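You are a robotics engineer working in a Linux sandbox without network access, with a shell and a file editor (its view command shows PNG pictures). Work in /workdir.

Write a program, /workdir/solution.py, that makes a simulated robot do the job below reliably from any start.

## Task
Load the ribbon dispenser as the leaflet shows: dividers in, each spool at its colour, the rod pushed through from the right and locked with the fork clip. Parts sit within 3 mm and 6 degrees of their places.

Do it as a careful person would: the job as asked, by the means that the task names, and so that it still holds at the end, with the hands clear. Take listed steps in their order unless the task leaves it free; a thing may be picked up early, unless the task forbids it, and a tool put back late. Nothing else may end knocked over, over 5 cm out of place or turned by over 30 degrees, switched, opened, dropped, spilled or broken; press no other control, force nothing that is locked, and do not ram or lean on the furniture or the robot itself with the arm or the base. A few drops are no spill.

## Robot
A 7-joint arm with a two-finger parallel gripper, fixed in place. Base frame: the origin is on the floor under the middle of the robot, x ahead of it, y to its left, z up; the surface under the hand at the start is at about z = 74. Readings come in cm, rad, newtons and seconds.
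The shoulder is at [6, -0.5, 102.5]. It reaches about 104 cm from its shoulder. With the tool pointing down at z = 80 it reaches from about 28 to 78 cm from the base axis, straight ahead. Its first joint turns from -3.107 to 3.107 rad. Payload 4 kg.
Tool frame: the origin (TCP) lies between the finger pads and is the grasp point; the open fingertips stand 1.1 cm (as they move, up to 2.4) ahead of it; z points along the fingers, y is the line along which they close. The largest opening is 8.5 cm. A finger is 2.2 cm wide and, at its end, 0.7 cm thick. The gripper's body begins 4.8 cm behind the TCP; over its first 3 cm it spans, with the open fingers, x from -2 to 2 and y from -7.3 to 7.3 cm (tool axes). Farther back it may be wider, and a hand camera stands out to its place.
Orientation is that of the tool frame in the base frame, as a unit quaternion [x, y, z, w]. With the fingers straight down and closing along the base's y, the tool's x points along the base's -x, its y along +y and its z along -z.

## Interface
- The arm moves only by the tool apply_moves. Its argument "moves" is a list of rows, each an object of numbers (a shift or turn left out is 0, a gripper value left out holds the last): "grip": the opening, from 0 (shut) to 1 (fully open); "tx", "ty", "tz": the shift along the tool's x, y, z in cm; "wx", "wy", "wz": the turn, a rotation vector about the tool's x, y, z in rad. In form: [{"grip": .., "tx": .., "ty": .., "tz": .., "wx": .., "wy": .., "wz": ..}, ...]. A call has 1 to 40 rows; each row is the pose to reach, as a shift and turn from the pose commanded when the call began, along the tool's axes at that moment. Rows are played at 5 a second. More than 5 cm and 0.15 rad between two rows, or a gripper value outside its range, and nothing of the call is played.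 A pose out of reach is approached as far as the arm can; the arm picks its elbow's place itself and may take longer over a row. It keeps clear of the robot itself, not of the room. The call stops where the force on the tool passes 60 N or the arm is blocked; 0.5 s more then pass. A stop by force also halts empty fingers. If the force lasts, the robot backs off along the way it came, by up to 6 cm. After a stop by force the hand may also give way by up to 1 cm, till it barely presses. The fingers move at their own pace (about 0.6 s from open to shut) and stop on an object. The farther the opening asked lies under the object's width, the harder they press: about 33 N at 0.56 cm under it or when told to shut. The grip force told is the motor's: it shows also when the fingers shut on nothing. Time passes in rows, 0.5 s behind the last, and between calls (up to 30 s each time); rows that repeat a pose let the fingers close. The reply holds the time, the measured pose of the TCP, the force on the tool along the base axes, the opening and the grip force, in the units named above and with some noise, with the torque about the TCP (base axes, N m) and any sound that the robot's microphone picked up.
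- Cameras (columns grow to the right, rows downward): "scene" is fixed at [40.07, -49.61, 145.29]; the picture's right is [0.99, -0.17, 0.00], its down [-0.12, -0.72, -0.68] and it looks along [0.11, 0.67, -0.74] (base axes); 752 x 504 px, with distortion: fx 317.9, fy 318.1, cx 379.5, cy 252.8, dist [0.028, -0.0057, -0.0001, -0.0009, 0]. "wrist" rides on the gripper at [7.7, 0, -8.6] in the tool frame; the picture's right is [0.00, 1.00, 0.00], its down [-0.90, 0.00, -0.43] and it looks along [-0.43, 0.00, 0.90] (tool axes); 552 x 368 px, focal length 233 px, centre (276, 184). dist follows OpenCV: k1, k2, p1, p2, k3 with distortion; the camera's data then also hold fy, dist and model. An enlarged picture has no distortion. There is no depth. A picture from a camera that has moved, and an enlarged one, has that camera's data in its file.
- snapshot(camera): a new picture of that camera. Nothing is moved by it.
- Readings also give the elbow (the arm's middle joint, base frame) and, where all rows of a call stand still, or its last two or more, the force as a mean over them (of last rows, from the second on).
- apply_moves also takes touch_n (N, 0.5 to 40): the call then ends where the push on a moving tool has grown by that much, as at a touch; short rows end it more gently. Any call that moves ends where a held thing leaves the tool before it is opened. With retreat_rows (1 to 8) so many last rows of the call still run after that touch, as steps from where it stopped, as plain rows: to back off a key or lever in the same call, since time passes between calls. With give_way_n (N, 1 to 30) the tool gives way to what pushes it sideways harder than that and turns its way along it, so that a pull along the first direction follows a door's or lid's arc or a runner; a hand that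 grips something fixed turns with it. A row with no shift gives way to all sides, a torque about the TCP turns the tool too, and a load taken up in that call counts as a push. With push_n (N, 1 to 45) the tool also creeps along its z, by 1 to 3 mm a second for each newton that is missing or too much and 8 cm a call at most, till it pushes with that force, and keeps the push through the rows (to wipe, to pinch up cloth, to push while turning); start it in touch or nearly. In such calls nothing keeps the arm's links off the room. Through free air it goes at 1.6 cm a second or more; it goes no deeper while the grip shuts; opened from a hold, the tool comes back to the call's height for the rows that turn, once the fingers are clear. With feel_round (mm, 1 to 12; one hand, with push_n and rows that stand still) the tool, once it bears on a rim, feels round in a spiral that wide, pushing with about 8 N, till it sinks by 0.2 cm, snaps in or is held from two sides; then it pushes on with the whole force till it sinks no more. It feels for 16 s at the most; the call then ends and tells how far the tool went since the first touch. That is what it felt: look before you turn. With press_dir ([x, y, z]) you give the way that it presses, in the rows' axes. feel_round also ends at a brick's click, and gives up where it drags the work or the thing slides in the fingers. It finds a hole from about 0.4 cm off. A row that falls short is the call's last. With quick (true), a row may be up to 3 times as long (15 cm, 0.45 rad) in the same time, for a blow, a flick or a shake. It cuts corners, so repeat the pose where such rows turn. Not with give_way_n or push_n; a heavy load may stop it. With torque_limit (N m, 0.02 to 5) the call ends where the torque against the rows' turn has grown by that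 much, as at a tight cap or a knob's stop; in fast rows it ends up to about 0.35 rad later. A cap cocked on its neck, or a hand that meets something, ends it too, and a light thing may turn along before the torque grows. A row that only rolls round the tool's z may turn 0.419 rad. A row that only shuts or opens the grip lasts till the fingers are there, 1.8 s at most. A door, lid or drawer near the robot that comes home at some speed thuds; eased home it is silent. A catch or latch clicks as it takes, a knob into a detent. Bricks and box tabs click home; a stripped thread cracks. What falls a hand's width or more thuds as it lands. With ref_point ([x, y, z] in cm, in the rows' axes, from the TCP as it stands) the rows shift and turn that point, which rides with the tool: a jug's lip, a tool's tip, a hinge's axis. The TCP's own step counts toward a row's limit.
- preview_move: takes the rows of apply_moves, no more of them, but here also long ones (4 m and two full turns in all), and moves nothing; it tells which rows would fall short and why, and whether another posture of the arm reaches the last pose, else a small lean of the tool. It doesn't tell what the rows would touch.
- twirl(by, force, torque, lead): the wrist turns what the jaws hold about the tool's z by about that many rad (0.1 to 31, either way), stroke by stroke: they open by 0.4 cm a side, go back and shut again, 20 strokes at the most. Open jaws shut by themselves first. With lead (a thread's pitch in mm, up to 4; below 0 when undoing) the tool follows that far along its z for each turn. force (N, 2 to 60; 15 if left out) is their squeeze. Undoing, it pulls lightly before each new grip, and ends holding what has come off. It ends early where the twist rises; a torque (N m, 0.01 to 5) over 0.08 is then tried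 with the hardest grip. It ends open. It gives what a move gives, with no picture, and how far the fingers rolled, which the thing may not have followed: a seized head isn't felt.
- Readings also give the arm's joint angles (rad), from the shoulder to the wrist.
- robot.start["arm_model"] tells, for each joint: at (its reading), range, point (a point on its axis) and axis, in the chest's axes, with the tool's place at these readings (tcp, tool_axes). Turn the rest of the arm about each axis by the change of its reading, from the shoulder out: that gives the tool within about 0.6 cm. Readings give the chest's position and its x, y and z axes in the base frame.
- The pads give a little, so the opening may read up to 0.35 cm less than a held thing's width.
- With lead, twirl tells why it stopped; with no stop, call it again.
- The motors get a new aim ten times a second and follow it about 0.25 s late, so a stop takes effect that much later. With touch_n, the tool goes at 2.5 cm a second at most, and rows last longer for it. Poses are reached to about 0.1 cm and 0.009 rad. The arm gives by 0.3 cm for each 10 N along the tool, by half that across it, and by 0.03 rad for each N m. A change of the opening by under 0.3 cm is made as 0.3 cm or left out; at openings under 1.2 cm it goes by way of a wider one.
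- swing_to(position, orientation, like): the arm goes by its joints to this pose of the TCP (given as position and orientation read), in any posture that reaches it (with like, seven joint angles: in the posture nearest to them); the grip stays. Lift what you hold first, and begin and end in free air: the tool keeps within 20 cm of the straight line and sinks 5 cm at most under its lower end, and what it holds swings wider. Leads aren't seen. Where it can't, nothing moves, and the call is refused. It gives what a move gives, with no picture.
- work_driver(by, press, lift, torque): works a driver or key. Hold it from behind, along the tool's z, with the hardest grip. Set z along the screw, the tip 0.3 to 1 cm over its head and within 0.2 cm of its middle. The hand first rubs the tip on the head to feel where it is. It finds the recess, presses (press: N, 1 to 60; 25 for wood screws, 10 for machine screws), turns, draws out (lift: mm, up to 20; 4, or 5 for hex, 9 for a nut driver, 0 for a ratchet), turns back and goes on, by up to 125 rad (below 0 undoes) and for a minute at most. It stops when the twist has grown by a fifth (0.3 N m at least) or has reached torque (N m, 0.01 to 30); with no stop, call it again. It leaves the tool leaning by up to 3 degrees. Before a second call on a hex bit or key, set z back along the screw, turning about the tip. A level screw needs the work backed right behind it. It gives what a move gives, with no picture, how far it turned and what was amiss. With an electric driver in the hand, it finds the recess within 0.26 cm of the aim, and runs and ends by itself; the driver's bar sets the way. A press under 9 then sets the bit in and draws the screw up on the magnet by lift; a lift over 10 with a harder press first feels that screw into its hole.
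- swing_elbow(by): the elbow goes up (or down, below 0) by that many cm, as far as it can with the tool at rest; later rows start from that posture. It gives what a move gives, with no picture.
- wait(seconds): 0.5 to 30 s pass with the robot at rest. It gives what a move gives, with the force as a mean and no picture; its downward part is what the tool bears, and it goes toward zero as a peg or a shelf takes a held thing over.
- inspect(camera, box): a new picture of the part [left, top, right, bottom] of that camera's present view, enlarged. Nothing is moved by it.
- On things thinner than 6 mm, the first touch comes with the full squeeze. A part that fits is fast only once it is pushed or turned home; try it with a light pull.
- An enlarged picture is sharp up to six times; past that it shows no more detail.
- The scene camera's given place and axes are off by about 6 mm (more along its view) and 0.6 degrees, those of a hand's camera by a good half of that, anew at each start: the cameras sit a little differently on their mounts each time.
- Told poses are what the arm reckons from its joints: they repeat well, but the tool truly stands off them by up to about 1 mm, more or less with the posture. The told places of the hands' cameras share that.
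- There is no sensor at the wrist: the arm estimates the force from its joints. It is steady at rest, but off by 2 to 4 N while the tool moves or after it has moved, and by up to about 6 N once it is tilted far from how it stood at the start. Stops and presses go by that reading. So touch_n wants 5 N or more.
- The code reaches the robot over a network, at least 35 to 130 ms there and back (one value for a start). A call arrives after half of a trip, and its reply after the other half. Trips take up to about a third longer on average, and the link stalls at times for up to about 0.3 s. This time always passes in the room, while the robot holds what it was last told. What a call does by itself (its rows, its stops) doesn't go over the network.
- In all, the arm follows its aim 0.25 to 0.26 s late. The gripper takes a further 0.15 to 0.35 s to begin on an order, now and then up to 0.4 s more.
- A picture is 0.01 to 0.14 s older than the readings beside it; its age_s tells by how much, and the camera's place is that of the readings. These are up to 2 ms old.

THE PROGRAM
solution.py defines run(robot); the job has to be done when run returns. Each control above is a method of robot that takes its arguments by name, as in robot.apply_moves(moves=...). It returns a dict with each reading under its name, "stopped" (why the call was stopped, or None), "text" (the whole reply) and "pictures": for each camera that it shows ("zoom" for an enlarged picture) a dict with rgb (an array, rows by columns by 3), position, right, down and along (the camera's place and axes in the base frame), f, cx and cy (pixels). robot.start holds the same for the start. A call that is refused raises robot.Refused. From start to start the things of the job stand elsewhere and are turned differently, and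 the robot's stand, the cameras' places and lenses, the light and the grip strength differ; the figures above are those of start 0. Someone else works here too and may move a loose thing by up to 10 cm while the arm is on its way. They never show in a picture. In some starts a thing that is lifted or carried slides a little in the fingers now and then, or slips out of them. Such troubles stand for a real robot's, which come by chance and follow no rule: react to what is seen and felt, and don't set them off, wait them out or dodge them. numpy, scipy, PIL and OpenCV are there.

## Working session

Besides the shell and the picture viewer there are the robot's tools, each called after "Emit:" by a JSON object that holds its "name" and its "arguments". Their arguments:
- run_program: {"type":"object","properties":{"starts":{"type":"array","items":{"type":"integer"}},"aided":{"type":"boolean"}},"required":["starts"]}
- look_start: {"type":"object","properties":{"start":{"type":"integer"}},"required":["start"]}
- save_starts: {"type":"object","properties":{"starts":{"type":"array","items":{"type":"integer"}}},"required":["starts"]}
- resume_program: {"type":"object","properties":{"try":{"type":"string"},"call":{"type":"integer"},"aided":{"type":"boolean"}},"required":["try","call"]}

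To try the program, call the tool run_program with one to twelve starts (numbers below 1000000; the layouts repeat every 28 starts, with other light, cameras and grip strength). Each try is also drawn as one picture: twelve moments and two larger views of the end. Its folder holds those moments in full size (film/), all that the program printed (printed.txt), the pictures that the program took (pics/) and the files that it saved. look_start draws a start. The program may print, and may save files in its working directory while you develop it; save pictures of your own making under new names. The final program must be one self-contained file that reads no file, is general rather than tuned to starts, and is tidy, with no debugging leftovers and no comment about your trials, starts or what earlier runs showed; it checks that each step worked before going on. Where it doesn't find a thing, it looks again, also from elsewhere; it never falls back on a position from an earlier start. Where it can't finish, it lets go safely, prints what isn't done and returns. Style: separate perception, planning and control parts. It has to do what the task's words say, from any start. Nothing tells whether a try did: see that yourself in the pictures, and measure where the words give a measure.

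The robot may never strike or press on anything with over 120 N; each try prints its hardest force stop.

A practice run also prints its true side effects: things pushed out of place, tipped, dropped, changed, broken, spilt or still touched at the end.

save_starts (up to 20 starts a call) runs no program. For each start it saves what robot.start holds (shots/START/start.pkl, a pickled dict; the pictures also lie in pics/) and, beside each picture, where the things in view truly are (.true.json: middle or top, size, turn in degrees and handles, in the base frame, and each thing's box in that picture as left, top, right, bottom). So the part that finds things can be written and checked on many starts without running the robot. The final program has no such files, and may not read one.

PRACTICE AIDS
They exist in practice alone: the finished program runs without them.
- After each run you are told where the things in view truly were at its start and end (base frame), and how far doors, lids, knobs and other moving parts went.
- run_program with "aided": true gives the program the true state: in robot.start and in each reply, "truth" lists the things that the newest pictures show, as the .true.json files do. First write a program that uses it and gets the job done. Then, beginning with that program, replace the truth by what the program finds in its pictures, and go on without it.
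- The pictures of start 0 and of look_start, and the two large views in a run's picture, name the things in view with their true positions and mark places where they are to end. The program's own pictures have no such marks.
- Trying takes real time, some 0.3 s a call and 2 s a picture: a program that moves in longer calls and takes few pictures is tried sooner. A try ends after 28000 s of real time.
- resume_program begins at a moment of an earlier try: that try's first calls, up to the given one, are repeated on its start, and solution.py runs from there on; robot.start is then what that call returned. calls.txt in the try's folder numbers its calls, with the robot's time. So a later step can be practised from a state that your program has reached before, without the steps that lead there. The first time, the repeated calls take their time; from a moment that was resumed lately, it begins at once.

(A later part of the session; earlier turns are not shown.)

```bash
cd /workdir && cat src/h_arm.py src/i_look.py src/j_job.py
```

```text
# --------------------------------------------------------------------------
# Control: the arm and its fingers
# --------------------------------------------------------------------------

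class Arm:
    """Moves the tool through poses of the base frame and keeps track of the commanded one."""

    def __init__(self, robot):
        self.robot = robot
        self.reading = robot.start
        self.aim = self.pose
        self.load = None  # points of the held part, in the tool's frame

    @property
    def pose(self):
        return pose(Rotation.from_quat(self.reading["orientation"]).as_matrix(), self.reading["position"])

    @property
    def width(self):
        return self.reading["width"]

    def _call(self, control, **arguments):
        try:
            self.reading = control(**arguments)
        except self.robot.Refused as refusal:
            raise Setback(f"the robot refused: {refusal}") from refusal

    def _rows(self, poses, step):
        rows, last = [], self.aim
        for T in poses:
            change = difference(inv(last) @ T)
            count = 1 + int(max(np.linalg.norm(change[:3]) / step, np.linalg.norm(change[3:]) / 0.145))
            if np.abs(change).max() > 1e-4:
                rows += [last @ nudge(change * k / count) for k in range(1, count + 1)]
            last = T
        return rows

    def glide(self, *poses, opening=None, step=4.5, touch=None):
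        """Go through the poses in straight lines. Returns "done", "touch" or "short"."""
        rows = self._rows(poses, step) + [poses[-1]]
        grip = {} if opening is None else {"grip": float(min(opening / OPEN, 1))}
        guard = {} if touch is None else {"touch_n": touch}
        for first in range(0, len(rows), 40):
            batch, start = rows[first:first + 40], self.aim
            moves = [dict(zip(("tx", "ty", "tz", "wx", "wy", "wz"), map(float, difference(inv(start) @ T))), **grip)
                     for T in batch]
            self._call(self.robot.apply_moves, moves=moves, **guard)
            stopped = self.reading["stopped"] or ""
            if "as much as was asked" in stopped:
                self.aim = self._reached([start] + batch, stopped)
                return "touch"
            if stopped or "out of reach" in self.reading["text"]:
                self.aim = self.pose
                if "left the tool" in stopped:
                    self.load = None
                    raise Setback("the part slipped out of the fingers")
                return "short"
            self.aim = batch[-1]
        return "done"

    def _reached(self, line, stopped):
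        """After a touch the commanded pose lies on the rows' line, as far along as the tool got."""
        row = int(re.search(r"row (\d+)", stopped).group(1))
        poses = [a @ nudge(difference(inv(a) @ b) * s)
                 for a, b in list(zip(line, line[1:]))[max(row - 5, 0):row] for s in np.linspace(0, 1, 21)]
        return min(poses, key=lambda T: np.linalg.norm((T - self.pose)[:3, 3]))

    def grip(self, opening):
        """Open or shut the fingers where the tool stands."""
        if opening > self.width:
            self.load = None
        self.glide(self.aim, opening=opening)

    def swing(self, goal):
        """Go by the joints to the upright-elbow posture of a pose."""
        angles, _ = posture(goal)
        if angles is None:
            raise Setback("a pose is out of reach")
        self._call(self.robot.swing_to, position=goal[:3, 3].tolist(), like=angles.tolist(),
                   orientation=Rotation.from_matrix(goal[:3, :3]).as_quat().tolist())
        arrived = np.linalg.norm((self.pose - goal)[:3, 3]) < 0.5
        self.aim = goal if arrived else self.pose

    def steer(self, goal):
        """The pose to command so that the tool, which friction holds a little off its aim, gets to the goal."""
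        return pose(goal[:3, :3] @ self.pose[:3, :3].T @ self.aim[:3, :3], goal[:3, 3] + (self.aim - self.pose)[:3, 3])

    def rise(self, floor):
        """Go straight up, gently at first, till the hand and its load are above the floor."""
        height = floor - lowest(self.aim, self.load)
        if height > 0.1:
            self.glide(raised(self.aim, min(height, 1)), raised(self.aim, height), step=1.5)

    def travel(self, goal, floor, opening=None):
        """Go over everything lower than the floor to a pose; under the floor, go by touch."""
        *over, _ = route(self.aim, goal, floor, self.load)
        if self.glide(*over, opening=opening) != "done":
            self.rise(floor + 9)
            self.swing(raised(goal, max(floor + 9 - lowest(goal, self.load), 0)))
            if self.glide(over[-1], opening=opening) != "done":
                raise Setback("the arm did not get there")
        self.aim = moved(self.aim, 0.3 * (self.pose - self.aim)[:3, 3])
        if over[-1][2, 3] > goal[2, 3] and self.glide(goal, touch=9) != "done":
            raise Setback("the hand met something on its way down")


# --------------------------------------------------------------------------
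# Control: looking about the bench
# --------------------------------------------------------------------------

SEARCH_FLOOR = TABLE_Z + 14  # over things that are not known yet


class Camera:
    """The camera on the hand."""

    def __init__(self, robot, arm):
        self.robot, self.arm = robot, arm
        self.mount, self.gains, self.whole = CAMERA_MOUNT, None, None

    def _view(self, picture):
        if self.gains is None:
            self.gains = wood_gains(picture["rgb"])
        return View((picture["rgb"] * self.gains / 255).astype(np.float32), picture["f"],
                    (picture["cx"] - 0.5, picture["cy"] - 0.5), self.arm.pose, self.arm.width, self.mount)

    def snapshot(self):
        self.whole = self._view(self.robot.snapshot(camera="wrist")["pictures"]["wrist"])
        return self.whole

    def close_up(self, points):
        """The part of the camera's view that shows these points, enlarged."""
        whole = self.whole
        whole = View(whole.image, whole.focal, whole.centre, self.arm.pose, self.arm.width, self.mount)
        pixels = np.clip(whole.project(points), 0, whole.size)
        low, high = pixels.min(0), pixels.max(0)
        share = max(*(high - low) / whole.size, whole.pixels_per_cm(points.mean(0)) / FINEST_SCALE, 0.2)
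        if share > 0.9:
            return self.snapshot()
        half = share * whole.size / 2
        middle = np.clip((low + high) / 2, half, whole.size - half)
        zoom = self.robot.inspect(camera="wrist", box=np.r_[middle - half, middle + half].tolist())
        return self._view(zoom["pictures"]["zoom"])


class Lookout:
    """Takes the camera to where it sees best, and keeps the scene up to date."""

    def __init__(self, camera, arm, scene):
        self.camera, self.arm, self.scene = camera, arm, scene
        self.overlooks = cycle(overlooks())
        self.searched = defaultdict(list)  # by tone, the places looked at in vain
        self.side = -1  # changes with each fresh start, so that a glare does not blind it twice

    def look_from(self, tool, points):
        self.arm.travel(tool, self.scene.floor)
        return self.camera.close_up(points)

    def look_from_both_sides(self, points):
        floor = max(self.scene.floor, SEARCH_FLOOR)
        return [self.look_from(vantage(points.mean(0), 22, floor, self.arm.load, aside=aside), points)
                for aside in (-7.5, 7.5)]

    def overlook(self):
        if self.camera.whole is None:
            self.arm.swing(next(self.overlooks))
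        else:
            self.arm.travel(next(self.overlooks), self.scene.floor)
        return self.camera.snapshot()

    def take_stock(self):
        """Find everything anew, apart from the part in the hand and those in their seats."""
        scene = self.scene
        for part in scene.parts:
            if not scene.is_home(part):
                part.pose = None
        self.side = -self.side
        overviews = [self.overlook(), self.overlook()]
        self.find_fixtures(overviews)
        close_views = [self.look_over(fixture) for fixture in scene.fixtures if fixture.pose is not None]
        for part in scene.missing():
            self.find_stray(part, [overviews, *close_views])
        scene.bare_spots = bare_table(overviews, scene.on_bench)

    def find_fixtures(self, views):
        scene = self.scene
        if scene.leaflet.pose is None:
            scene.leaflet.shape = find_backdrop(views[0])
            scene.leaflet.pose = None if scene.leaflet.shape is None else np.eye(4)
        placed = [] if scene.leaflet.pose is None else [(scene.leaflet.shape, scene.leaflet.pose)]
        for fixture in scene.fixtures:
            fit = find_fixture(fixture.shape, views, placed, scene.on_bench)
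            if fit.edges > LEAST_EDGES:
                placed.append((fixture.shape, fit.pose))
                scene.move(fixture, facing_like(fit.pose, fixture.pose))
            elif fixture is scene.dispenser:
                raise Setback("the dispenser was not found")
            else:
                fixture.pose = None

    def calibrate(self):
        """Measure where the camera sits on the hand, which way the dispenser faces, and its dots. Returns the views."""
        scene, dispenser, camera = self.scene, self.scene.dispenser, self.camera
        others, points = scene.placed(dispenser), surround(dispenser, 1.5)
        views = [self.look_from(tool, points) for tool in ring_of_vantages(dispenser.middle, scene.floor)]
        views += self.look_from_both_sides(points)
        fits = [fit_shape(DISPENSER, dispenser.pose @ turn(EZ, a), views, ON_TABLE, others) for a in (0, 180)]
        rough = max(fits, key=lambda fit: dots_shown(views, fit.pose)).pose
        mount, T = calibrate_mount(*calibrate_mount(camera.mount, rough, views, others), views, others)
        colours = bay_colours(views, T)
        if judge(DISPENSER, T, views, others).edges < 0.5 or colours is None:
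            dispenser.pose = None
            raise Setback("the dispenser could not be measured")
        camera.mount, dispenser.pose, scene.bay_colours = mount, T, colours
        return views

    def look_over(self, fixture):
        """Measure a fixture from close by, and find the missing parts that sit in it. Returns the views."""
        scene = self.scene
        if fixture is scene.dispenser and scene.bay_colours is None:
            return self.calibrate()
        views = self.look_from_both_sides(surround(fixture, 2.5))
        for _ in range(2):
            fit = fit_shape(fixture.shape, fixture.pose, views, ON_TABLE, scene.placed(fixture))
            scene.move(fixture, on_table(fit.pose))
            for part in scene.missing():
                found = find_seated(part, scene.seats(fixture, part), views, scene.placed())
                if is_convincing(part, found):
                    part.pose = found.pose
        if fit.edges < LEAST_EDGES:
            if fixture is scene.dispenser:
                raise Setback("the dispenser is not where it was")
            fixture.pose = None
        return views

    def review(self, parts):
        """Find the parts of a finished step anew in the dispenser, before the next step hides them."""
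        for part in parts:
            self.scene.lose(part, part.middle)
        self.look_over(self.scene.dispenser)

    def find_stray(self, part, view_sets):
        """Look closely at the patches of a part's tone that nothing known explains."""
        scene, placed, searched = self.scene, self.scene.placed(), self.searched[part.tone]
        patches = [patch for views in view_sets for patch in sightings(views, part.tone, placed)
                   if scene.on_bench(patch[0])]
        reach, best = 2 * part.shape.radius if part.kind == "rod" else part.shape.radius + 3, 0
        for _ in patches[:3]:
            near = likeliest(patches, scene.last_seen.get(part.name, scene.dispenser.middle), searched)
            views = self.look_from_both_sides(near + reach * np.r_[np.eye(3)[:2], -np.eye(3)[:2]])
            for group in attitudes(part.kind):
                fit = find_loose(part.shape, part.tone, group, views, near, placed)
                if is_convincing(part, fit) and fit.quality > best and -0.9 < clearance(part.shape, fit.pose, placed) < 0.5:
                    part.pose, best = grounded(part.shape, fit, views, placed).pose, fit.quality
                    scene.last_seen[part.name] = near
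                    if is_convincing(part, fit, 1.3):
                        return
            searched.append(near)

    def measure(self, part, views, slack, frame=None):
        """Take a part's pose from new views, the last of which has to show it still there."""
        others = self.scene.placed(part)
        fit = fit_shape(part.shape, part.pose, views, slack, others, frame)
        last = fit_shape(part.shape, fit.pose, views[-1:], leeway(0.15, 0.15, 0.15, 0, 0, 0), others)
        if not is_convincing(part, fit) or not is_convincing(part, last, 0.65):
            self.scene.lose(part, part.middle)
            raise Setback(f"the {part.name} is not where it should be")
        part.pose = grounded(part.shape, fit, views, others).pose

    def size_up(self, part):
        """Measure a part from both sides, before its grasp is chosen. Returns the views."""
        views = [self.look_from(vantage(part.middle, 17, self.scene.floor, aside=aside * self.side), surround(part, 1.5))
                 for aside in (-5, 6)]
        self.measure(part, views, slack_of(part, 0.8, 8))
        return views

    def check(self, part, fixture, tool):
        """Look at a part that the hand has just left at this tool pose, and at what it sits in."""
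        scene, T = self.scene, part.pose
        if part is scene.rod and fixture is scene.dispenser:
            views = self.look_from_both_sides(surround(fixture, 2.5))
        else:
            aside = vantage(place(tool, (0, 0, 2)), 17, scene.floor, like=tool, aside=5 * self.side)
            views = [self.look_from(aside, surround(part, 1.5))]
        if fixture is not None:
            part.pose = self.measure_fixture(fixture, views, NEAR_BY) @ T
        self.measure(part, views, SLACK_IN_SEAT[part.kind] if fixture is scene.dispenser else slack_of(part, 0.6, 8))

    def measure_held(self, part, held, views):
        """Where a part sits in the tool's frame; as a rule the pads leave it free only in their plane."""
        tool = views[-1].tool
        pivot = tool @ shift(z=finger_reach(self.arm.width) - 0.8)
        fit = fit_shape(part.shape, tool @ held, views, SLACK_IN_HAND[part.kind], frame=pivot)
        if fit.edges < 0.5:
            askew = fit_shape(part.shape, fit.pose, views, SLACK_IN_HAND[part.kind] + ASKEW, frame=pivot)
            fit = askew if askew.edges > fit.edges + 0.1 else fit
        if part.kind == "rod":
            fit = fit_held_rod(fit.pose, views, pivot)
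        if not is_convincing(part, fit):
            raise Setback(f"the {part.name} does not sit in the fingers as it should")
        return inv(tool) @ fit.pose

    def sees(self, fixture, views, slack):
        """Do the views show a fixture about where it was?"""
        return fit_shape(fixture.shape, fixture.pose, views, slack, self.scene.placed(fixture)).edges > LEAST_EDGES

    def measure_fixture(self, fixture, views, slack, hiders=()):
        """Take a fixture's pose from new views. Returns how it has changed."""
        fit = fit_shape(fixture.shape, fixture.pose, views, slack, [*self.scene.placed(fixture), *hiders])
        if fit.edges < LEAST_EDGES:
            raise Setback(f"the {fixture.name} is not where it was")
        return self.scene.move(fixture, fit.pose)


# --------------------------------------------------------------------------
# Control: the job
# --------------------------------------------------------------------------

MOST_STEPS = 90
FEEL = 7  # N, a touch that the arm tells well from its own friction
LIGHT = 5  # N, the lightest touch that it tells at all
OVERSHOOT = 0.8  # how far beyond a seat the hand aims, to end on a touch


class Loader:
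    """Takes one part after the other to its seat in the dispenser."""

    def __init__(self, robot):
        self.arm, self.scene = Arm(robot), Scene()
        self.camera = Camera(robot, self.arm)
        self.lookout = Lookout(self.camera, self.arm, self.scene)
        self.to_review = [self.scene.all_of(kind) for kind in ("divider", "spool")]
        self.grasp, self.misses, self.pressed, self.in_doubt = None, 0, False, True

    def step(self):
        """Do the next thing that the job needs. After a setback, that is to look the bench over."""
        scene = self.scene
        try:
            if self.in_doubt:
                self.check_hand()
                self.lookout.take_stock()
            elif scene.in_hand is not None:
                self.put(scene.in_hand)
            elif self.to_review and scene.are_home(self.to_review[0]):
                self.lookout.review(self.to_review.pop(0))
            elif due_parts(scene) == [scene.clip] and clip_entered(scene) and not self.pressed:
                self.press_clip()
            else:
                self.pick(next_part(scene))
            self.in_doubt = False
        except Setback as setback:
            print(f"Looking again: {setback}.")
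            self.in_doubt = True

    def finish(self):
        """Set down what the hand still holds, and take the hand clear of the bench."""
        arm, scene = self.arm, self.scene
        self.check_hand()
        if scene.in_hand is not None:
            self.set_down(plan_put(scene, scene.in_hand, self.grasp, np.inf))
            scene.in_hand = None
            arm.grip(release_opening(self.grasp))
        arm.rise(scene.floor)
        arm.glide(raised(arm.aim, max(scene.floor + 10 - lowest(arm.aim), 0)))

    def check_hand(self):
        """Notice a part that has left the fingers, and open them if they are empty."""
        if self.scene.in_hand is not None and self.arm.width < self.grasp.width - 0.3:
            self.scene.lose(self.scene.in_hand, self.arm.pose[:3, 3])
            self.scene.in_hand = None
        if self.scene.in_hand is None:
            self.arm.load = None
            self.arm.rise(self.scene.floor)
            self.arm.grip(OPEN)

    # Taking a part

    def pick(self, part):
        arm, scene = self.arm, self.scene
        views = self.lookout.size_up(part)
        plan = plan_part(scene, part)
        if plan is None:
            raise Setback(f"the {part.name} cannot be reached")
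        grasp, tool = plan.grasp, inv(part.pose) @ plan.pick
        arm.travel(raised(plan.pick, 4.5), scene.floor, grasp.opening)
        views.append(self.camera.close_up(surround(part, 1.5)))
        self.lookout.measure(part, views, leeway(0.3, 0.3, 0.2, 0, 0, 2), shift(*part.middle))
        tool, threaded = part.pose @ tool, part is scene.rod and rod_entered(scene)
        arm.glide(arm.steer(tool), touch=FEEL)
        if (arm.pose - tool)[2, 3] > 0.7:
            raise Setback(f"the fingers met something over the {part.name}")
        arm.grip(0)
        if abs(arm.width - grasp.width) > 0.3:
            arm.grip(grasp.opening)
            raise Setback(f"the fingers missed the {part.name}")
        part.pose, scene.in_hand, self.misses, self.pressed = None, part, 0, False
        self.hold(inv(grasp.tool), grasp)
        if threaded:
            return self.insert(part, rod_target_like(scene, tool @ inv(grasp.tool)))
        arm.rise(scene.floor)
        self.look_at_held()

    def hold(self, held, grasp):
        self.grasp = replace(grasp, tool=inv(held))
        self.arm.load = place(held, self.scene.in_hand.shape.corners)

    def look_at_held(self, *more_views):
        part, held = self.scene.in_hand, inv(self.grasp.tool)
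        view = self.camera.close_up(surround(replace(part, pose=self.arm.pose @ held), 1.5))
        self.hold(self.lookout.measure_held(part, held, [*more_views, view]), self.grasp)
        return view

    # Putting a part in its place

    def put(self, part):
        target = plan_put(self.scene, part, self.grasp, self.misses)
        self.misses += 1
        if target.fixture is None:
            self.set_down(target)
            self.let_go(part, target)
        else:
            self.arm.travel(self.tool_for(target, target.standoff), self.scene.floor)
            self.insert(part, self.line_up(part, target))

    def tool_for(self, target, short=0.0):
        """The tool pose that has the held part so far short of a target."""
        return moved(target.pose, target.way * short) @ self.grasp.tool

    def short_of(self, target):
        """How far the held part is from its target, along the way by which it enters."""
        return (self.arm.pose - self.tool_for(target))[:3, 3] @ target.way

    def go_along(self, target, short, aside=np.zeros(3), step=4.5, touch=FEEL):
        """Take the held part by touch to so far short of its target."""
        return self.arm.glide(self.arm.steer(moved(self.tool_for(target, short), aside)), step=step, touch=touch)

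    def set_down(self, target):
        """Lower the held part till it touches the table."""
        arm, tool = self.arm, self.tool_for(target)
        arm.travel(raised(tool, self.scene.floor - lowest(tool, arm.load)), self.scene.floor)
        if self.go_along(target, target.standoff) == "done":
            self.go_along(target, -OVERSHOOT, step=0.4)

    def line_up(self, part, target):
        """Measure the held part and its fixture in the same pictures. Returns the target as they show it."""
        wide = self.camera.close_up(surround(target.fixture, 1.0))
        close = self.look_at_held(wide)
        held = (part.shape, self.arm.pose @ inv(self.grasp.tool))
        slack = END_ON if part is self.scene.rod else NEAR_BY
        change = self.lookout.measure_fixture(target.fixture, [wide, close], slack, [held])
        return replace(target, pose=change @ target.pose, way=change[:3, :3] @ target.way)

    def insert(self, part, target):
        """Let go of a part that goes in, or that will not come out again; keep any other for a new try."""
        enter, back_out = {"divider": (self.lower_divider, self.lift_out), "spool": (self.lower_spool, self.lift_out),
                           "rod": (self.push_rod, self.draw_rod_out), "clip": (self.slide_clip, self.lift_out)}[part.kind]
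        if enter(target) or not back_out(target):
            self.let_go(part, target)

    def slide_in(self, target, tolerance, sideways, step, overshoot=OVERSHOOT, headway=0.3):
        """Go along the way to a target; where the part catches, lift it off and try a little aside."""
        arm, way = self.arm, target.way
        end, left = arm.steer(self.tool_for(target, -overshoot)), np.inf
        offsets, offset = iter(sideways), np.zeros(3)
        while offset is not None:
            arm.glide(moved(end, offset), step=step, touch=FEEL)
            before, left = left, self.short_of(target)
            if left < tolerance:
                return True
            if left > before - headway:
                back, offset = moved(arm.aim, 0.4 * way), next(offsets, None)
                if offset is not None:
                    arm.glide(back, moved(end, offset + way * ((back - end)[:3, 3] @ way)))
        return False

    def lower(self, target, start, tolerance, step):
        across, along = target.pose[:3, 0], target.pose[:3, 1]
        self.go_along(target, start)
        return self.slide_in(target, tolerance, [along * y for y in (0.15, -0.15, 0.3, -0.3)]
                             + [across * x for x in (0.3, -0.3)], step)

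    def lower_divider(self, target):
        """A divider, seen edge on, may have slid in the fingers unnoticed; so in its rest any stop will do."""
        depth = SIDE_TOP - FLOOR_Z if target.is_final else RACK_TOP - REST_FLOOR
        return self.lower(target, depth + 0.9, depth - 0.4, 0.12) or not target.is_final

    def lower_spool(self, target):
        return self.lower(target, target.standoff - 0.9, 0.8, 0.25)

    def push_rod(self, target):
        """Ease the tip into the first hole, then push on; the dispenser is too light for groping at its wall."""
        self.go_along(target, min(self.short_of(target), ROD_LENGTH + 0.5))
        self.go_along(target, min(self.short_of(target), ROD_LENGTH - 2), step=0.2)
        return (self.short_of(target) < ROD_LENGTH - 1.3
                and self.slide_in(target, 0.3, [0.2 * EZ, -0.2 * EZ], 0.4, overshoot=0.5, headway=0.7))

    def slide_clip(self, target):
        """Lay the prongs against the end wall, then slide them down it into the guide."""
        outward, depth = target.fixture.pose[:3, 1], GUIDE_TOP - FLOOR_Z
        self.go_along(target, depth + 2.7, 0.5 * outward)
        self.go_along(target, depth + 0.7, 0.5 * outward)
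        self.go_along(target, depth + 0.7, -0.2 * outward, step=0.15, touch=LIGHT)
        self.arm.glide(raised(self.arm.aim, -self.short_of(target) - OVERSHOOT), step=0.3, touch=12)
        return self.short_of(target) < depth - 0.5

    def lift_out(self, target):
        return self.go_along(target, target.standoff, step=1.5, touch=None) == "done"

    def draw_rod_out(self, target):
        """The rod's groove may hook the dispenser: pull by touch, and see that the dispenser has stayed."""
        across = self.scene.dispenser.pose[:3, 0]
        for aside in [0 * EZ] + 2 * [far * way for far in (0.15, 0.3) for way in (EZ, -EZ, across, -across)]:
            self.go_along(target, self.short_of(target) - 0.2, aside, touch=None)
            if self.go_along(target, target.standoff, aside, step=0.3, touch=LIGHT) == "done":
                break
        self.go_along(target, self.short_of(target), touch=None)
        view = self.camera.close_up(surround(target.fixture, 1.0))
        return self.short_of(target) > ROD_LENGTH and self.lookout.sees(target.fixture, [view], END_ON)

    def let_go(self, part, target):
        """Open the fingers, take them off, and see that the part has stayed."""
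        arm, scene = self.arm, self.scene
        stays_short = target.is_final and part.kind in ("rod", "clip")
        part.pose = moved(target.pose, target.way * max(self.short_of(target), 0) * stays_short)
        tool, scene.in_hand = arm.pose, None
        arm.grip(release_opening(self.grasp))
        arm.rise(scene.floor)
        self.lookout.check(part, target.fixture, tool)
        if target.is_final and not scene.is_home(part) and not (part is scene.clip and clip_entered(scene)):
            raise Setback(f"the {part.name} is not in its seat")

    def press_clip(self):
        """Push the clip home with the fingertips on its head."""
        arm, clip = self.arm, self.scene.clip
        tool, self.pressed = plan_press(self.scene), True
        arm.travel(raised(tool, 1.0), self.scene.floor, 0)
        arm.glide(arm.steer(tool), step=0.3, touch=FEEL)
        arm.glide(raised(arm.aim, -clip_entered(self.scene) - 3), step=0.3, touch=35)
        clip.pose = raised(clip.pose, (arm.pose - tool)[2, 3])
        arm.rise(self.scene.floor)
        self.lookout.check(clip, self.scene.dispenser, tool)


def run(robot):
    loader = Loader(robot)
    for _ in range(MOST_STEPS):
        if not loader.scene.are_home(loader.scene.parts):
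            loader.step()
    try:
        loader.finish()
    except Setback as setback:
        print(f"While leaving the bench: {setback}.")
    left = [part.name for part in loader.scene.parts if not loader.scene.is_home(part)]
    print("Not in place: " + ", ".join(left) + "." if left else "The dispenser is loaded and locked.")
```

```bash
cd /workdir && cat src/e_find.py src/f_scene.py
```

```text
# --------------------------------------------------------------------------
# Perception, part 3: finding things
# --------------------------------------------------------------------------

ON_TABLE = leeway(0.8, 0.8, 0.05, 0, 0, 5)
NEAR_BY = leeway(0.5, 0.5, 0.1, 0, 0, 2)
END_ON = leeway(0.4, 0.1, 0.3, 0, 0, 1.5)  # for the dispenser seen along its length
FREE = leeway(0.7, 0.7, 0.7, 12, 12, 12)
SLACK_IN_HAND = {"divider": leeway(0.15, 0.1, 0.15, 0, 1, 0), "spool": leeway(0.6, 0.08, 0.8, 0, 10, 3),
                 "rod": leeway(0.5, 0.08, 0.6, 0.7, 7, 1.5), "clip": leeway(0.6, 0.08, 0.6, 2, 10, 2)}
ASKEW = leeway(0.4, 0.1, 0.4, 10, 10, 8)
SLACK_IN_SEAT = {"divider": leeway(0.1, 0.15, 0.5, 6, 3, 2), "spool": leeway(0.1, 0.15, 0.5, 5, 0, 3),
                 "rod": leeway(0.04, 0.6, 0.04, 0.2, 0, 0.2), "clip": leeway(0.06, 0.06, 0.8, 1, 1, 1)}
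LEAST_EDGES = 0.33  # the share of its outline that a fixture has to show
LEAST_EDGES_AND_TONES = {"divider": (0.35, 0.6), "spool": (0.4, 0.3), "rod": (0.35, 0.7), "clip": (0.38, 0.1)}
FINEST_SCALE = 36  # pixels per cm


def is_convincing(part, fit, strictness=1.0):
    edges, tones = LEAST_EDGES_AND_TONES[part.kind]
    return fit.edges > strictness * edges and fit.tones > tones


def grounded(shape, fit, views, hiders):
    """The fit of a part that lies on the table, whose height is known better than the views tell it."""
    height = place(fit.pose, shape.corners)[:, 2].min() - TABLE_Z
    if height > 0.25:
        return fit
    T = raised(fit.pose, -height)
    return fit_shape(shape, T, views, leeway(0.3, 0.3, 0, 0, 0, 2), hiders, shift(*place(T, shape.middle)))


def slack_of(part, along, degrees):
    """The leeway of a part, which has none about the axis of a round one."""
    swing = degrees * min(4 / part.shape.radius, 1)
    return leeway(along, along, along, swing, 0 if part.kind in ("spool", "rod") else degrees, swing)


def surround(thing, margin):
    """The corners of a box round a thing."""
    return place(thing.pose, list(product(*zip(thing.shape.low - margin, thing.shape.high + margin))))


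def facing_like(T, earlier):
    """A pose or its half turn, whichever lies nearer to an earlier one."""
    return T if earlier is None or T[:3, 0] @ earlier[:3, 0] > 0 else T @ turn(EZ, 180)


def cover(view, placed, margin=0.0, tone=None):
    """The pixels of the hand and of the placed shapes, or of what in them may pass for a tone."""
    def may_pass(solid):
        return int(tone is None or solid.tone in (tone, "print") or (solid.tone, tone) == ("dark", "black"))

    canvas = view.paint(*view.hand)
    canvas = cv2.dilate(canvas, np.ones((3, 3), np.uint8), iterations=int(view.focal / 80))
    things = np.zeros_like(canvas)
    for shape, T in placed:
        things |= view.paint(shape, T, value=may_pass)
    grow = int(margin * view.focal / max(view.eye[2] - TABLE_Z, 5))
    return (canvas | cv2.dilate(things, np.ones((2 * grow + 1, 2 * grow + 1), np.uint8))) > 0


def blobs(view, tone, explained, least_width):
    """Middles and areas (cm2 at table height) of the unexplained patches of a tone."""
    scale = view.focal / max(view.eye[2] - TABLE_Z, 5)
    mask = ((view.tone(tone) > 0.5) & ~explained).astype(np.uint8)
    disc = cv2.getStructuringElement(cv2.MORPH_ELLIPSE, (max(int(least_width * scale), 2),) * 2)
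    mask = cv2.morphologyEx(mask, cv2.MORPH_OPEN, disc)
    _, labels = cv2.connectedComponents(cv2.dilate(mask, np.ones((int(scale) | 1,) * 2, np.uint8)))
    found = []
    for label in range(1, labels.max() + 1):
        rows, columns = np.nonzero((labels == label) & (mask > 0))
        found.append((np.array([columns.mean(), rows.mean()]), len(rows) / scale ** 2))
    return found


def explained(view, placed, tone):
    """The pixels in which a tone is no news: on things that have it, or where a grey thing is merely dim."""
    known = cover(view, placed, 0.2, tone)
    return known | (cover(view, placed, 0.2, "grey") & (view.hsv[2] > 0.24)) if tone == "black" else known


def sightings(views, tone, placed):
    """Points in the room, with areas, where the views show patches of a tone that nothing placed explains."""
    found, known = [], [explained(view, placed, tone) for view in views]
    layers = [cv2.blur(view.tone(tone) * ~hidden, (5, 5)) for view, hidden in zip(views, known)]
    for view, hidden in zip(views, known):
        for pixel, area in blobs(view, tone, hidden, 0.5):
            points = np.array([view.at_height(pixel, TABLE_Z + h) for h in np.arange(0.3, 9, 0.3)])
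            votes = 0.3 * np.exp(-(points[:, 2] - TABLE_Z) / 4)
            for other, layer in zip(views, layers):
                if other is not view:
                    votes += other.sample(layer, other.project(points)[None])[0]
            found.append((np.average(points, axis=0, weights=np.maximum(votes - 0.8 * votes.max(), 0)), area))
    return found


class Matcher:
    """Slides a shape over one view, near a point. Nothing counts where hidden, and no tone where known."""

    def __init__(self, view, tone, near, around, pixels_per_cm, hidden, known):
        self.view = view = view.reduced(pixels_per_cm / view.pixels_per_cm(near))
        self.scale = view.pixels_per_cm(near)
        self.around = int(around * self.scale)
        hidden, known = (cv2.resize(mask.astype(np.uint8), tuple(view.size), interpolation=cv2.INTER_NEAREST) > 0
                         for mask in (hidden, known))
        layers = np.dstack([np.minimum(view.tone(tone) - 0.4, ~known), view.grain])
        layers[hidden] = 0
        self.border = self.around + int(25 * self.scale)
        self.layers = np.pad(layers, [(self.border,) * 2] * 2 + [(0, 0)])

    def best(self, shape, T):
        """The score of the best slide, and the pixel where it puts the shape's middle."""
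        ring = max(int(0.7 * self.scale), 2)
        pixels = self.view.project(place(T, shape.corners))
        first, last = np.floor(pixels.min(0)).astype(int) - ring - 1, np.ceil(pixels.max(0)).astype(int) + ring + 2
        (left, top), (right, bottom) = first + self.border - self.around, last + self.border + self.around
        if min(left, top) < 0 or right > self.layers.shape[1] or bottom > self.layers.shape[0]:
            return -1.0, pixels.mean(0)
        canvas = self.view.paint(shape, T, np.zeros((last - first)[::-1], np.uint8), first,
                                 lambda solid: {"metal": 1, "mixed": 2}.get(solid.tone, 4))
        inside = np.maximum(canvas, 1) - 1
        outside = (cv2.dilate(inside, np.ones((2 * ring + 1,) * 2, np.uint8)) > 0) & (canvas == 0)
        outline = edge_directions(cv2.GaussianBlur((canvas > 0).astype(np.float32), (0, 0), 0.7), 0.2)
        pattern = np.dstack([inside / max(inside.sum(), 1) - 0.7 * outside / max(outside.sum(), 1),
                             outline / np.linalg.norm(outline, axis=2).sum()])
        scores = cv2.matchTemplate(self.layers[top:bottom, left:right], pattern.astype(np.float32), cv2.TM_CCORR)
        _, score, _, corner = cv2.minMaxLoc(scores)
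        return score, self.view.project(place(T, shape.middle)) + corner - self.around


def find_fixture(shape, views, placed, on_bench):
    """Where a thing of this shape stands on the table, among the patches that are not yet explained."""
    guesses = []
    for view in views:
        hidden = cover(view, placed, 0.3)
        for pixel, area in blobs(view, "mixed", hidden, 1.0):
            near = view.at_height(pixel, TABLE_Z + 1)
            if area > 15 and on_bench(near):
                matcher = Matcher(view, "mixed", near, min(3 + area / 25, 16), 3.0, hidden, hidden)
                for yaw in range(0, 180, 5):
                    T = shift(near[0], near[1], TABLE_Z) @ turn(EZ, yaw)
                    middle = place(T, shape.middle)
                    score, pixel = matcher.best(shape, T)
                    guesses.append((score, moved(T, matcher.view.at_height(pixel, middle[2]) - middle)))
    guesses = [T for _, T in sorted(guesses, key=lambda guess: -guess[0]) if on_bench(T[:3, 3])]
    fits = [fit_shape(shape, T, views, ON_TABLE, placed) for T in distinct(shape, guesses, 4, 1.5)]
    return max(fits, key=lambda fit: fit.edges * min(fit.seen, 0.5), default=Fit(None))


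def gap_between(shape, T, U):
    """How far the corners of a shape in one pose lie from those in the other."""
    corners = shape.corners[::max(len(shape.corners) // 80, 1)]
    return np.linalg.norm(place(T, corners)[:, None] - place(U, shape.corners), axis=2).min(1).max()


def distinct(shape, poses, count, apart):
    kept = []
    for T in poses:
        if all(gap_between(shape, T, U) > apart for U in kept):
            kept.append(T)
            if len(kept) == count:
                break
    return kept


def crossing(views, pixels, fallback):
    """The point nearest to the rays through these pixels."""
    A, b = 1e-3 * np.eye(3), 1e-3 * fallback
    for view, pixel in zip(views, pixels):
        ray = unit(view.at_height(pixel, TABLE_Z) - view.eye)
        across = np.eye(3) - np.outer(ray, ray)
        A, b = A + across, b + across @ view.eye
    return np.linalg.solve(A, b)


def novelty(shape, T, tone, views, placed):
    """The share of the tone within a placed shape's outline that belongs to none of the others."""
    shown = [view.tone(tone) * view.paint(shape, T) for view in views]
    new = [layer * ~cover(view, placed, 0.1, tone) for view, layer in zip(views, shown)]
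    return np.sum(new) / (np.sum(shown) + 1)


def find_loose(shape, tone, attitudes, views, near, placed):
    """The pose of a part that lies in any of the attitudes with its patch of tone near a point."""
    twins = [(other, U) for other, U in placed if other is shape]
    matchers = [Matcher(view, tone, near, 2.5, 5.0, cover(view, twins), explained(view, placed, tone)) for view in views]
    patch = np.mean([solid.middle for solid in shape.solids if solid.tone != "metal"], axis=0)
    guesses = []
    for R in attitudes:
        T = moved(R, near - place(R, patch))
        scores, pixels = zip(*(matcher.best(shape, T) for matcher in matchers))
        middle = place(T, shape.middle)
        middle_seen = crossing([matcher.view for matcher in matchers], pixels, middle)
        miss = max(np.linalg.norm(m.view.project(middle_seen) - p) / m.scale for m, p in zip(matchers, pixels))
        T = moved(T, middle_seen - middle)
        sunk = max(TABLE_Z - 0.5 - place(T, shape.corners)[:, 2].min(), 0)
        guesses.append((np.mean(scores) - 0.3 * miss - 0.1 * sunk, T))
    guesses = [T for _, T in sorted(guesses, key=lambda guess: -guess[0])]
    slack = FREE * np.r_[1, 1, 1, [min(4 / shape.radius, 1)] * 3]
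    fits = [fit_shape(shape, T, views, slack, placed) for T in distinct(shape, guesses, 6, 0.9)]
    best = max(fits, key=lambda fit: fit.quality * min(fit.seen, 0.6) + min(clearance(shape, fit.pose, placed) + 0.3, 0)
               + min(novelty(shape, fit.pose, tone, views, placed) - 0.5, 0))
    best = best_free(shape, [best, fit_shape(shape, best.pose, views, slack, placed)], placed)
    return best if best.edges and novelty(shape, best.pose, tone, views, placed) > 0.3 else Fit(None)


def best_free(shape, fits, placed):
    """The best of the fits that are not a second sight of something known."""
    return max((fit for fit in fits if not overlaps(shape, fit.pose, placed)),
               key=lambda fit: fit.quality, default=Fit(None))


def find_seated(part, seats, views, placed):
    """The pose of a part that sits in one of the seats."""
    def likeness(T):
        points = place(T, part.shape.skin[part.shape.skin_tone == part.tone])
        return np.prod([view.sample(view.tone(part.tone), view.project(points)[None]).mean() for view in views])

    likely = [T for T in sorted(seats, key=likeness, reverse=True)[:4] if likeness(T) > 0.05]
    return best_free(part.shape, [fit_shape(part.shape, T, views, slack_of(part, 0.6, 6), placed) for T in likely], placed)


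def tip_shown(view, T):
    """How well a view shows the groove near the rod's tip, and the sides that lead up to it."""
    trace = Trace(view, ROD, T, (), 2000)
    along, crosswise = place(inv(T), trace.points)[:, 1], np.abs(trace.normal[:, 1]) > 0.4
    groove, sides = crosswise & (along > ROD_LENGTH - 2.7), ~crosswise & (along > ROD_LENGTH - 6.5)
    if groove.sum() < 5 or not sides.any():
        return 0.0
    where, strength = trace.steps(4, 3)
    hits = np.max(strength * np.exp(-0.5 * (where / 1.3) ** 2), axis=1)
    return hits[groove].mean() * np.sqrt(hits[sides].mean() + 0.1)


def fit_held_rod(T, views, pivot):
    """The rod's even sides do not tell how it has swung between the pads, so its tip is sought."""
    for swings in (np.arange(-12, 12, 0.25), np.arange(-2, 2, 0.125)):
        poses = [pivot @ turn(EY, swing) @ turn(EZ, aside) @ inv(pivot) @ T
                 for swing in swings for aside in (-0.3, 0, 0.3)]
        T = max(poses, key=lambda U: sum(tip_shown(view, U) for view in views))
        fit = fit_shape(ROD, T, views, leeway(0.2, 0.05, 0.2, 0.4, 0.6, 0.6), frame=pivot)
        T = fit.pose
    return fit if max(tip_shown(view, T) for view in views) > 0.2 else Fit(T)


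def dot_votes(views, dispenser, rows):
    """For each bay and colour, how well the bay's dots in these rows show that colour."""
    votes = np.zeros((len(BAY_Y), len(COLOURS)))
    for view, (x, z) in product(views, rows):
        points = place(dispenser, [(x, y, z) for y in BAY_Y])
        seen = view.unhidden(points, [(DISPENSER, dispenser)])
        for k, colour in enumerate(COLOURS):
            votes[:, k] += seen * view.sample(view.tone(colour), view.project(points)[None])[0]
    return votes


def dots_shown(views, dispenser):
    """How well the views show dots on what this pose makes the dispenser's front."""
    return dot_votes(views, dispenser, FRONT_DOTS).sum()


def bay_colours(views, dispenser):
    """The colour of each bay, or None if its dots do not tell."""
    votes = dot_votes(views, dispenser, FRONT_DOTS + FLOOR_DOTS)
    bays, colours = linear_sum_assignment(-votes)
    return [COLOURS[k] for k in colours] if np.sum(votes[bays, colours] > 1) >= len(bays) - 1 else None


def find_backdrop(view):
    """The leaflet at the back, as a slab that leans away from the long line where the table's wood ends."""
    _, labels = cv2.connectedComponents((view.tone("wood") > 0.5).astype(np.uint8))
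    table = labels == 1 + np.bincount(labels.ravel(), minlength=2)[1:].argmax()
    feet = np.array([view.at_height(np.array([column, row]), TABLE_Z)
                     for column, row in enumerate(table.argmax(0)) if row > 0]).reshape(-1, 3)
    for x in np.arange(60, 95, 0.5):
        line = feet[np.abs(feet[:, 0] - x) < 1]
        if len(set(np.round(line[:, 1]))) > 30:
            foot = np.median(line[:, 0])
            ends = feet[np.abs(feet[:, 0] - foot) < 1.5, 1]
            side = np.array([(-0.5, 0), (20, 0), (20, 32), (15, 32)]) + (foot, TABLE_Z)
            return Shape([prism(side, 1, ends.min() - 1, ends.max() + 1, "print")], step=2.0)
    return None


def bare_table(views, on_bench):
    """The points of the table, a cm apart, that one of the views shows as plain wood."""
    points = np.array([p for p in product(range(25, 90), range(-60, 61), [TABLE_Z]) if on_bench(p)])
    return points[np.any([view.unhidden(points, [])
                          & (view.sample(view.tone("wood"), view.project(points)[None])[0] > 0.5)
                          for view in views], axis=0)]


def facing(normal, spin):
    """A pose whose y is the normal, spun about it."""
    y = unit(normal)
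    x = unit(np.cross(y, EZ)) if abs(y[2]) < 0.999 else EX
    return pose(np.c_[x, y, np.cross(x, y)]) @ turn(EY, spin)


def directions(elevation, count, sweep=360):
    e, a = np.radians(elevation), np.radians(np.arange(count) * sweep / count)
    return list(np.c_[np.cos(e) * np.cos(a), np.cos(e) * np.sin(a), np.full(count, np.sin(e))])


def attitudes(kind):
    """The ways a part may lie: first those on a level top, then those leaning on something."""
    if kind == "rod":
        return [[facing(d, 0) for e in slopes for d in directions(e, 90)]
                for slopes in ((-3,), (-26, -18, -10, -3, 5, 13, 21, 29))]
    edgeways = directions(0, 12, 180)
    leaning = directions(70, 8) + directions(50, 12) + directions(25, 14)
    if kind == "spool":
        return [[facing(d, 0) for d in [EZ] + edgeways + leaning]]
    return [[facing(EZ, spin) for spin in range(0, 360, 10)],
            [facing(d, spin) for d in [EZ] + edgeways + leaning for spin in range(0, 360, 20)]]


# --------------------------------------------------------------------------
# What is known of the bench
# --------------------------------------------------------------------------

HOME_WITHIN = {"divider": 0.45, "spool": 0.45, "rod": 0.25, "clip": 0.3}


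class Setback(Exception):
    """A step did not go as planned; the bench has to be looked over again."""


@dataclass(eq=False)
class Thing:
    name: str
    kind: str
    shape: Shape
    tone: str = "mixed"
    pose: np.ndarray = None

    @property
    def middle(self):
        return place(self.pose, self.shape.middle)


class Scene:
    def __init__(self):
        self.dispenser = Thing("dispenser", "fixture", DISPENSER)
        self.rack = Thing("divider rest", "fixture", RACK)
        self.spool_rest = Thing("spool rest", "fixture", SPOOL_REST)
        self.rod_rest = Thing("rod rest", "fixture", ROD_REST)
        self.leaflet = Thing("leaflet", "fixture", None)
        self.dividers = [Thing("divider", "divider", DIVIDER, "black") for _ in SLOT_Y]
        self.spools = {c: Thing(c + " spool", "spool", SPOOLS[c], c) for c in COLOURS}
        self.rod = Thing("rod", "rod", ROD, "black")
        self.clip = Thing("clip", "clip", CLIP, "orange")
        self.fixtures = [self.dispenser, self.rack, self.spool_rest, self.rod_rest]
        self.parts = [*self.dividers, *self.spools.values(), self.rod, self.clip]
        self.bay_colours = None
        self.in_hand = None
        self.bare_spots = np.zeros((0, 3))
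        self.last_seen = {}  # by a part's name, where such a part was lost or found loose

    def placed(self, *but):
        return [(thing.shape, thing.pose) for thing in [*self.fixtures, self.leaflet, *self.parts]
                if thing.pose is not None and thing not in but]

    def missing(self):
        return [part for part in self.parts if part.pose is None and part is not self.in_hand]

    def lose(self, part, near):
        part.pose, self.last_seen[part.name] = None, near

    @property
    def floor(self):
        """The height above which the hand and its load are clear of everything on the bench."""
        return 1.5 + max([place(T, shape.corners)[:, 2].max() for shape, T in self.placed(self.leaflet)]
                         + [TABLE_Z + WALL_TOP])

    def on_bench(self, point):
        """Does a point lie ahead of the robot, within its reach and in front of the leaflet?"""
        back = np.inf if self.leaflet.pose is None else self.leaflet.shape.low[0]
        return 25 < point[0] < back and np.hypot(*point[:2]) < 88

    def rod_seat(self, back=0.0):
        return self.dispenser.pose @ shift(0, -WALL_OUT - back, HOLE_Z)

    def clip_seat(self, above=0.0):
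        return self.dispenser.pose @ shift(0, CLIP_Y, FLOOR_Z + CLIP_BLADE + above)

    def homes(self, part):
        """The seats in the dispenser in which a part may end."""
        if self.dispenser.pose is None or self.bay_colours is None:
            return []
        if part.kind == "divider":
            return [self.dispenser.pose @ shift(0, y, FLOOR_Z) for y in SLOT_Y]
        if part.kind == "spool":
            return [self.dispenser.pose @ shift(0, BAY_Y[self.bay_colours.index(part.tone)], SPOOL_SEAT_Z)]
        return [self.rod_seat() if part is self.rod else self.clip_seat()]

    def is_home(self, part):
        return any(sits_in(part, seat, HOME_WITHIN[part.kind], 7) for seat in self.homes(part))

    def all_of(self, kind):
        return [part for part in self.parts if part.kind == kind]

    def are_home(self, parts):
        return all(self.is_home(part) for part in parts)

    def vacant(self, seats, part):
        """Those of the seats that no other part of this kind sits in."""
        return [seat for seat in seats
                if not any(sits_in(other, seat, 1.3, 30) for other in self.all_of(part.kind) if other is not part)]

    def seats(self, fixture, part):
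        """The vacant poses in which a part may be found in a fixture."""
        local = []
        if fixture is self.dispenser:
            local = {"divider": [shift(0, y, FLOOR_Z) for y in SLOT_Y],
                     "spool": [shift(0, y, SPOOL_SEAT_Z) for y in BAY_Y],
                     "rod": [shift(0, -WALL_OUT - back, HOLE_Z) for back in np.arange(0, 13, 0.8)],
                     "clip": [shift(0, CLIP_Y, FLOOR_Z + CLIP_BLADE + above) for above in (0, 1, 2)]}[part.kind]
        elif (fixture, part.kind) == (self.rack, "divider"):
            local = [shift(x, y, REST_FLOOR) for y in RACK_Y for x in (0, -1, 1)]
        elif (fixture, part.kind) == (self.spool_rest, "spool"):
            local = [shift(0, y, SPOOL_REST_Z) for y in np.arange(-12.8, 13, 0.8)]
        elif (fixture, part.kind) == (self.rod_rest, "rod"):
            local = [turn(EZ, a) @ shift(0, y, ROD_REST_Z) for a in (0, 180) for y in (-7, -8, -9)]
        return self.vacant([fixture.pose @ T for T in local], part)

    def move(self, fixture, T):
        """Take a new pose for a fixture, and with it for the parts at home in it. Returns the change."""
        change = np.eye(4) if fixture.pose is None else T @ inv(fixture.pose)
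        for part in self.parts:
            if fixture is self.dispenser and self.is_home(part):
                part.pose = change @ part.pose
        fixture.pose = T
        return change

    def in_dispenser(self, part):
        x, y, z = place(inv(self.dispenser.pose), part.middle)
        return abs(x) < 3.5 and abs(y) < 9


def sits_in(part, seat, within, degrees):
    """Does a part lie in this seat, whichever way round it may do so?"""
    if part.pose is None:
        return False
    T = inv(seat) @ part.pose
    axes = [1] if part.kind in ("spool", "rod") else [1, 2]
    return (np.linalg.norm(place(T, part.shape.middle) - part.shape.middle) < within
            and all(abs(T[k, k]) > np.cos(np.radians(degrees)) for k in axes)
            and {"spool": 1, "rod": T[1, 1]}.get(part.kind, T[2, 2]) > 0)


def rod_entered(scene):
    """How far the rod's tip stands in the dispenser's first hole, or None if it is elsewhere."""
    if scene.rod.pose is not None:
        T = inv(scene.dispenser.pose) @ scene.rod.pose
        if T[1, 1] > 0.9:
            outside = (-WALL_OUT - T[1, 3]) / T[1, 1]
            x, _, z = place(T, (0, outside, 0))
            if np.hypot(x, z - HOLE_Z) < 0.6 and -1 < outside < ROD_LENGTH - 0.3:
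                return ROD_LENGTH - outside
    return None


def clip_entered(scene):
    """How far the clip stands above its seat with its prongs in the guide, or None."""
    if scene.clip.pose is not None:
        T = inv(scene.clip_seat()) @ scene.clip.pose
        x, y, z = place(T, (0, 0, -CLIP_BLADE))
        if T[2, 2] > 0.96 and abs(x) < 0.4 and abs(y) < 0.3 and z + CLIP_BLADE < GUIDE_TOP - FLOOR_Z - 0.15:
            return z + CLIP_BLADE
    return None
```

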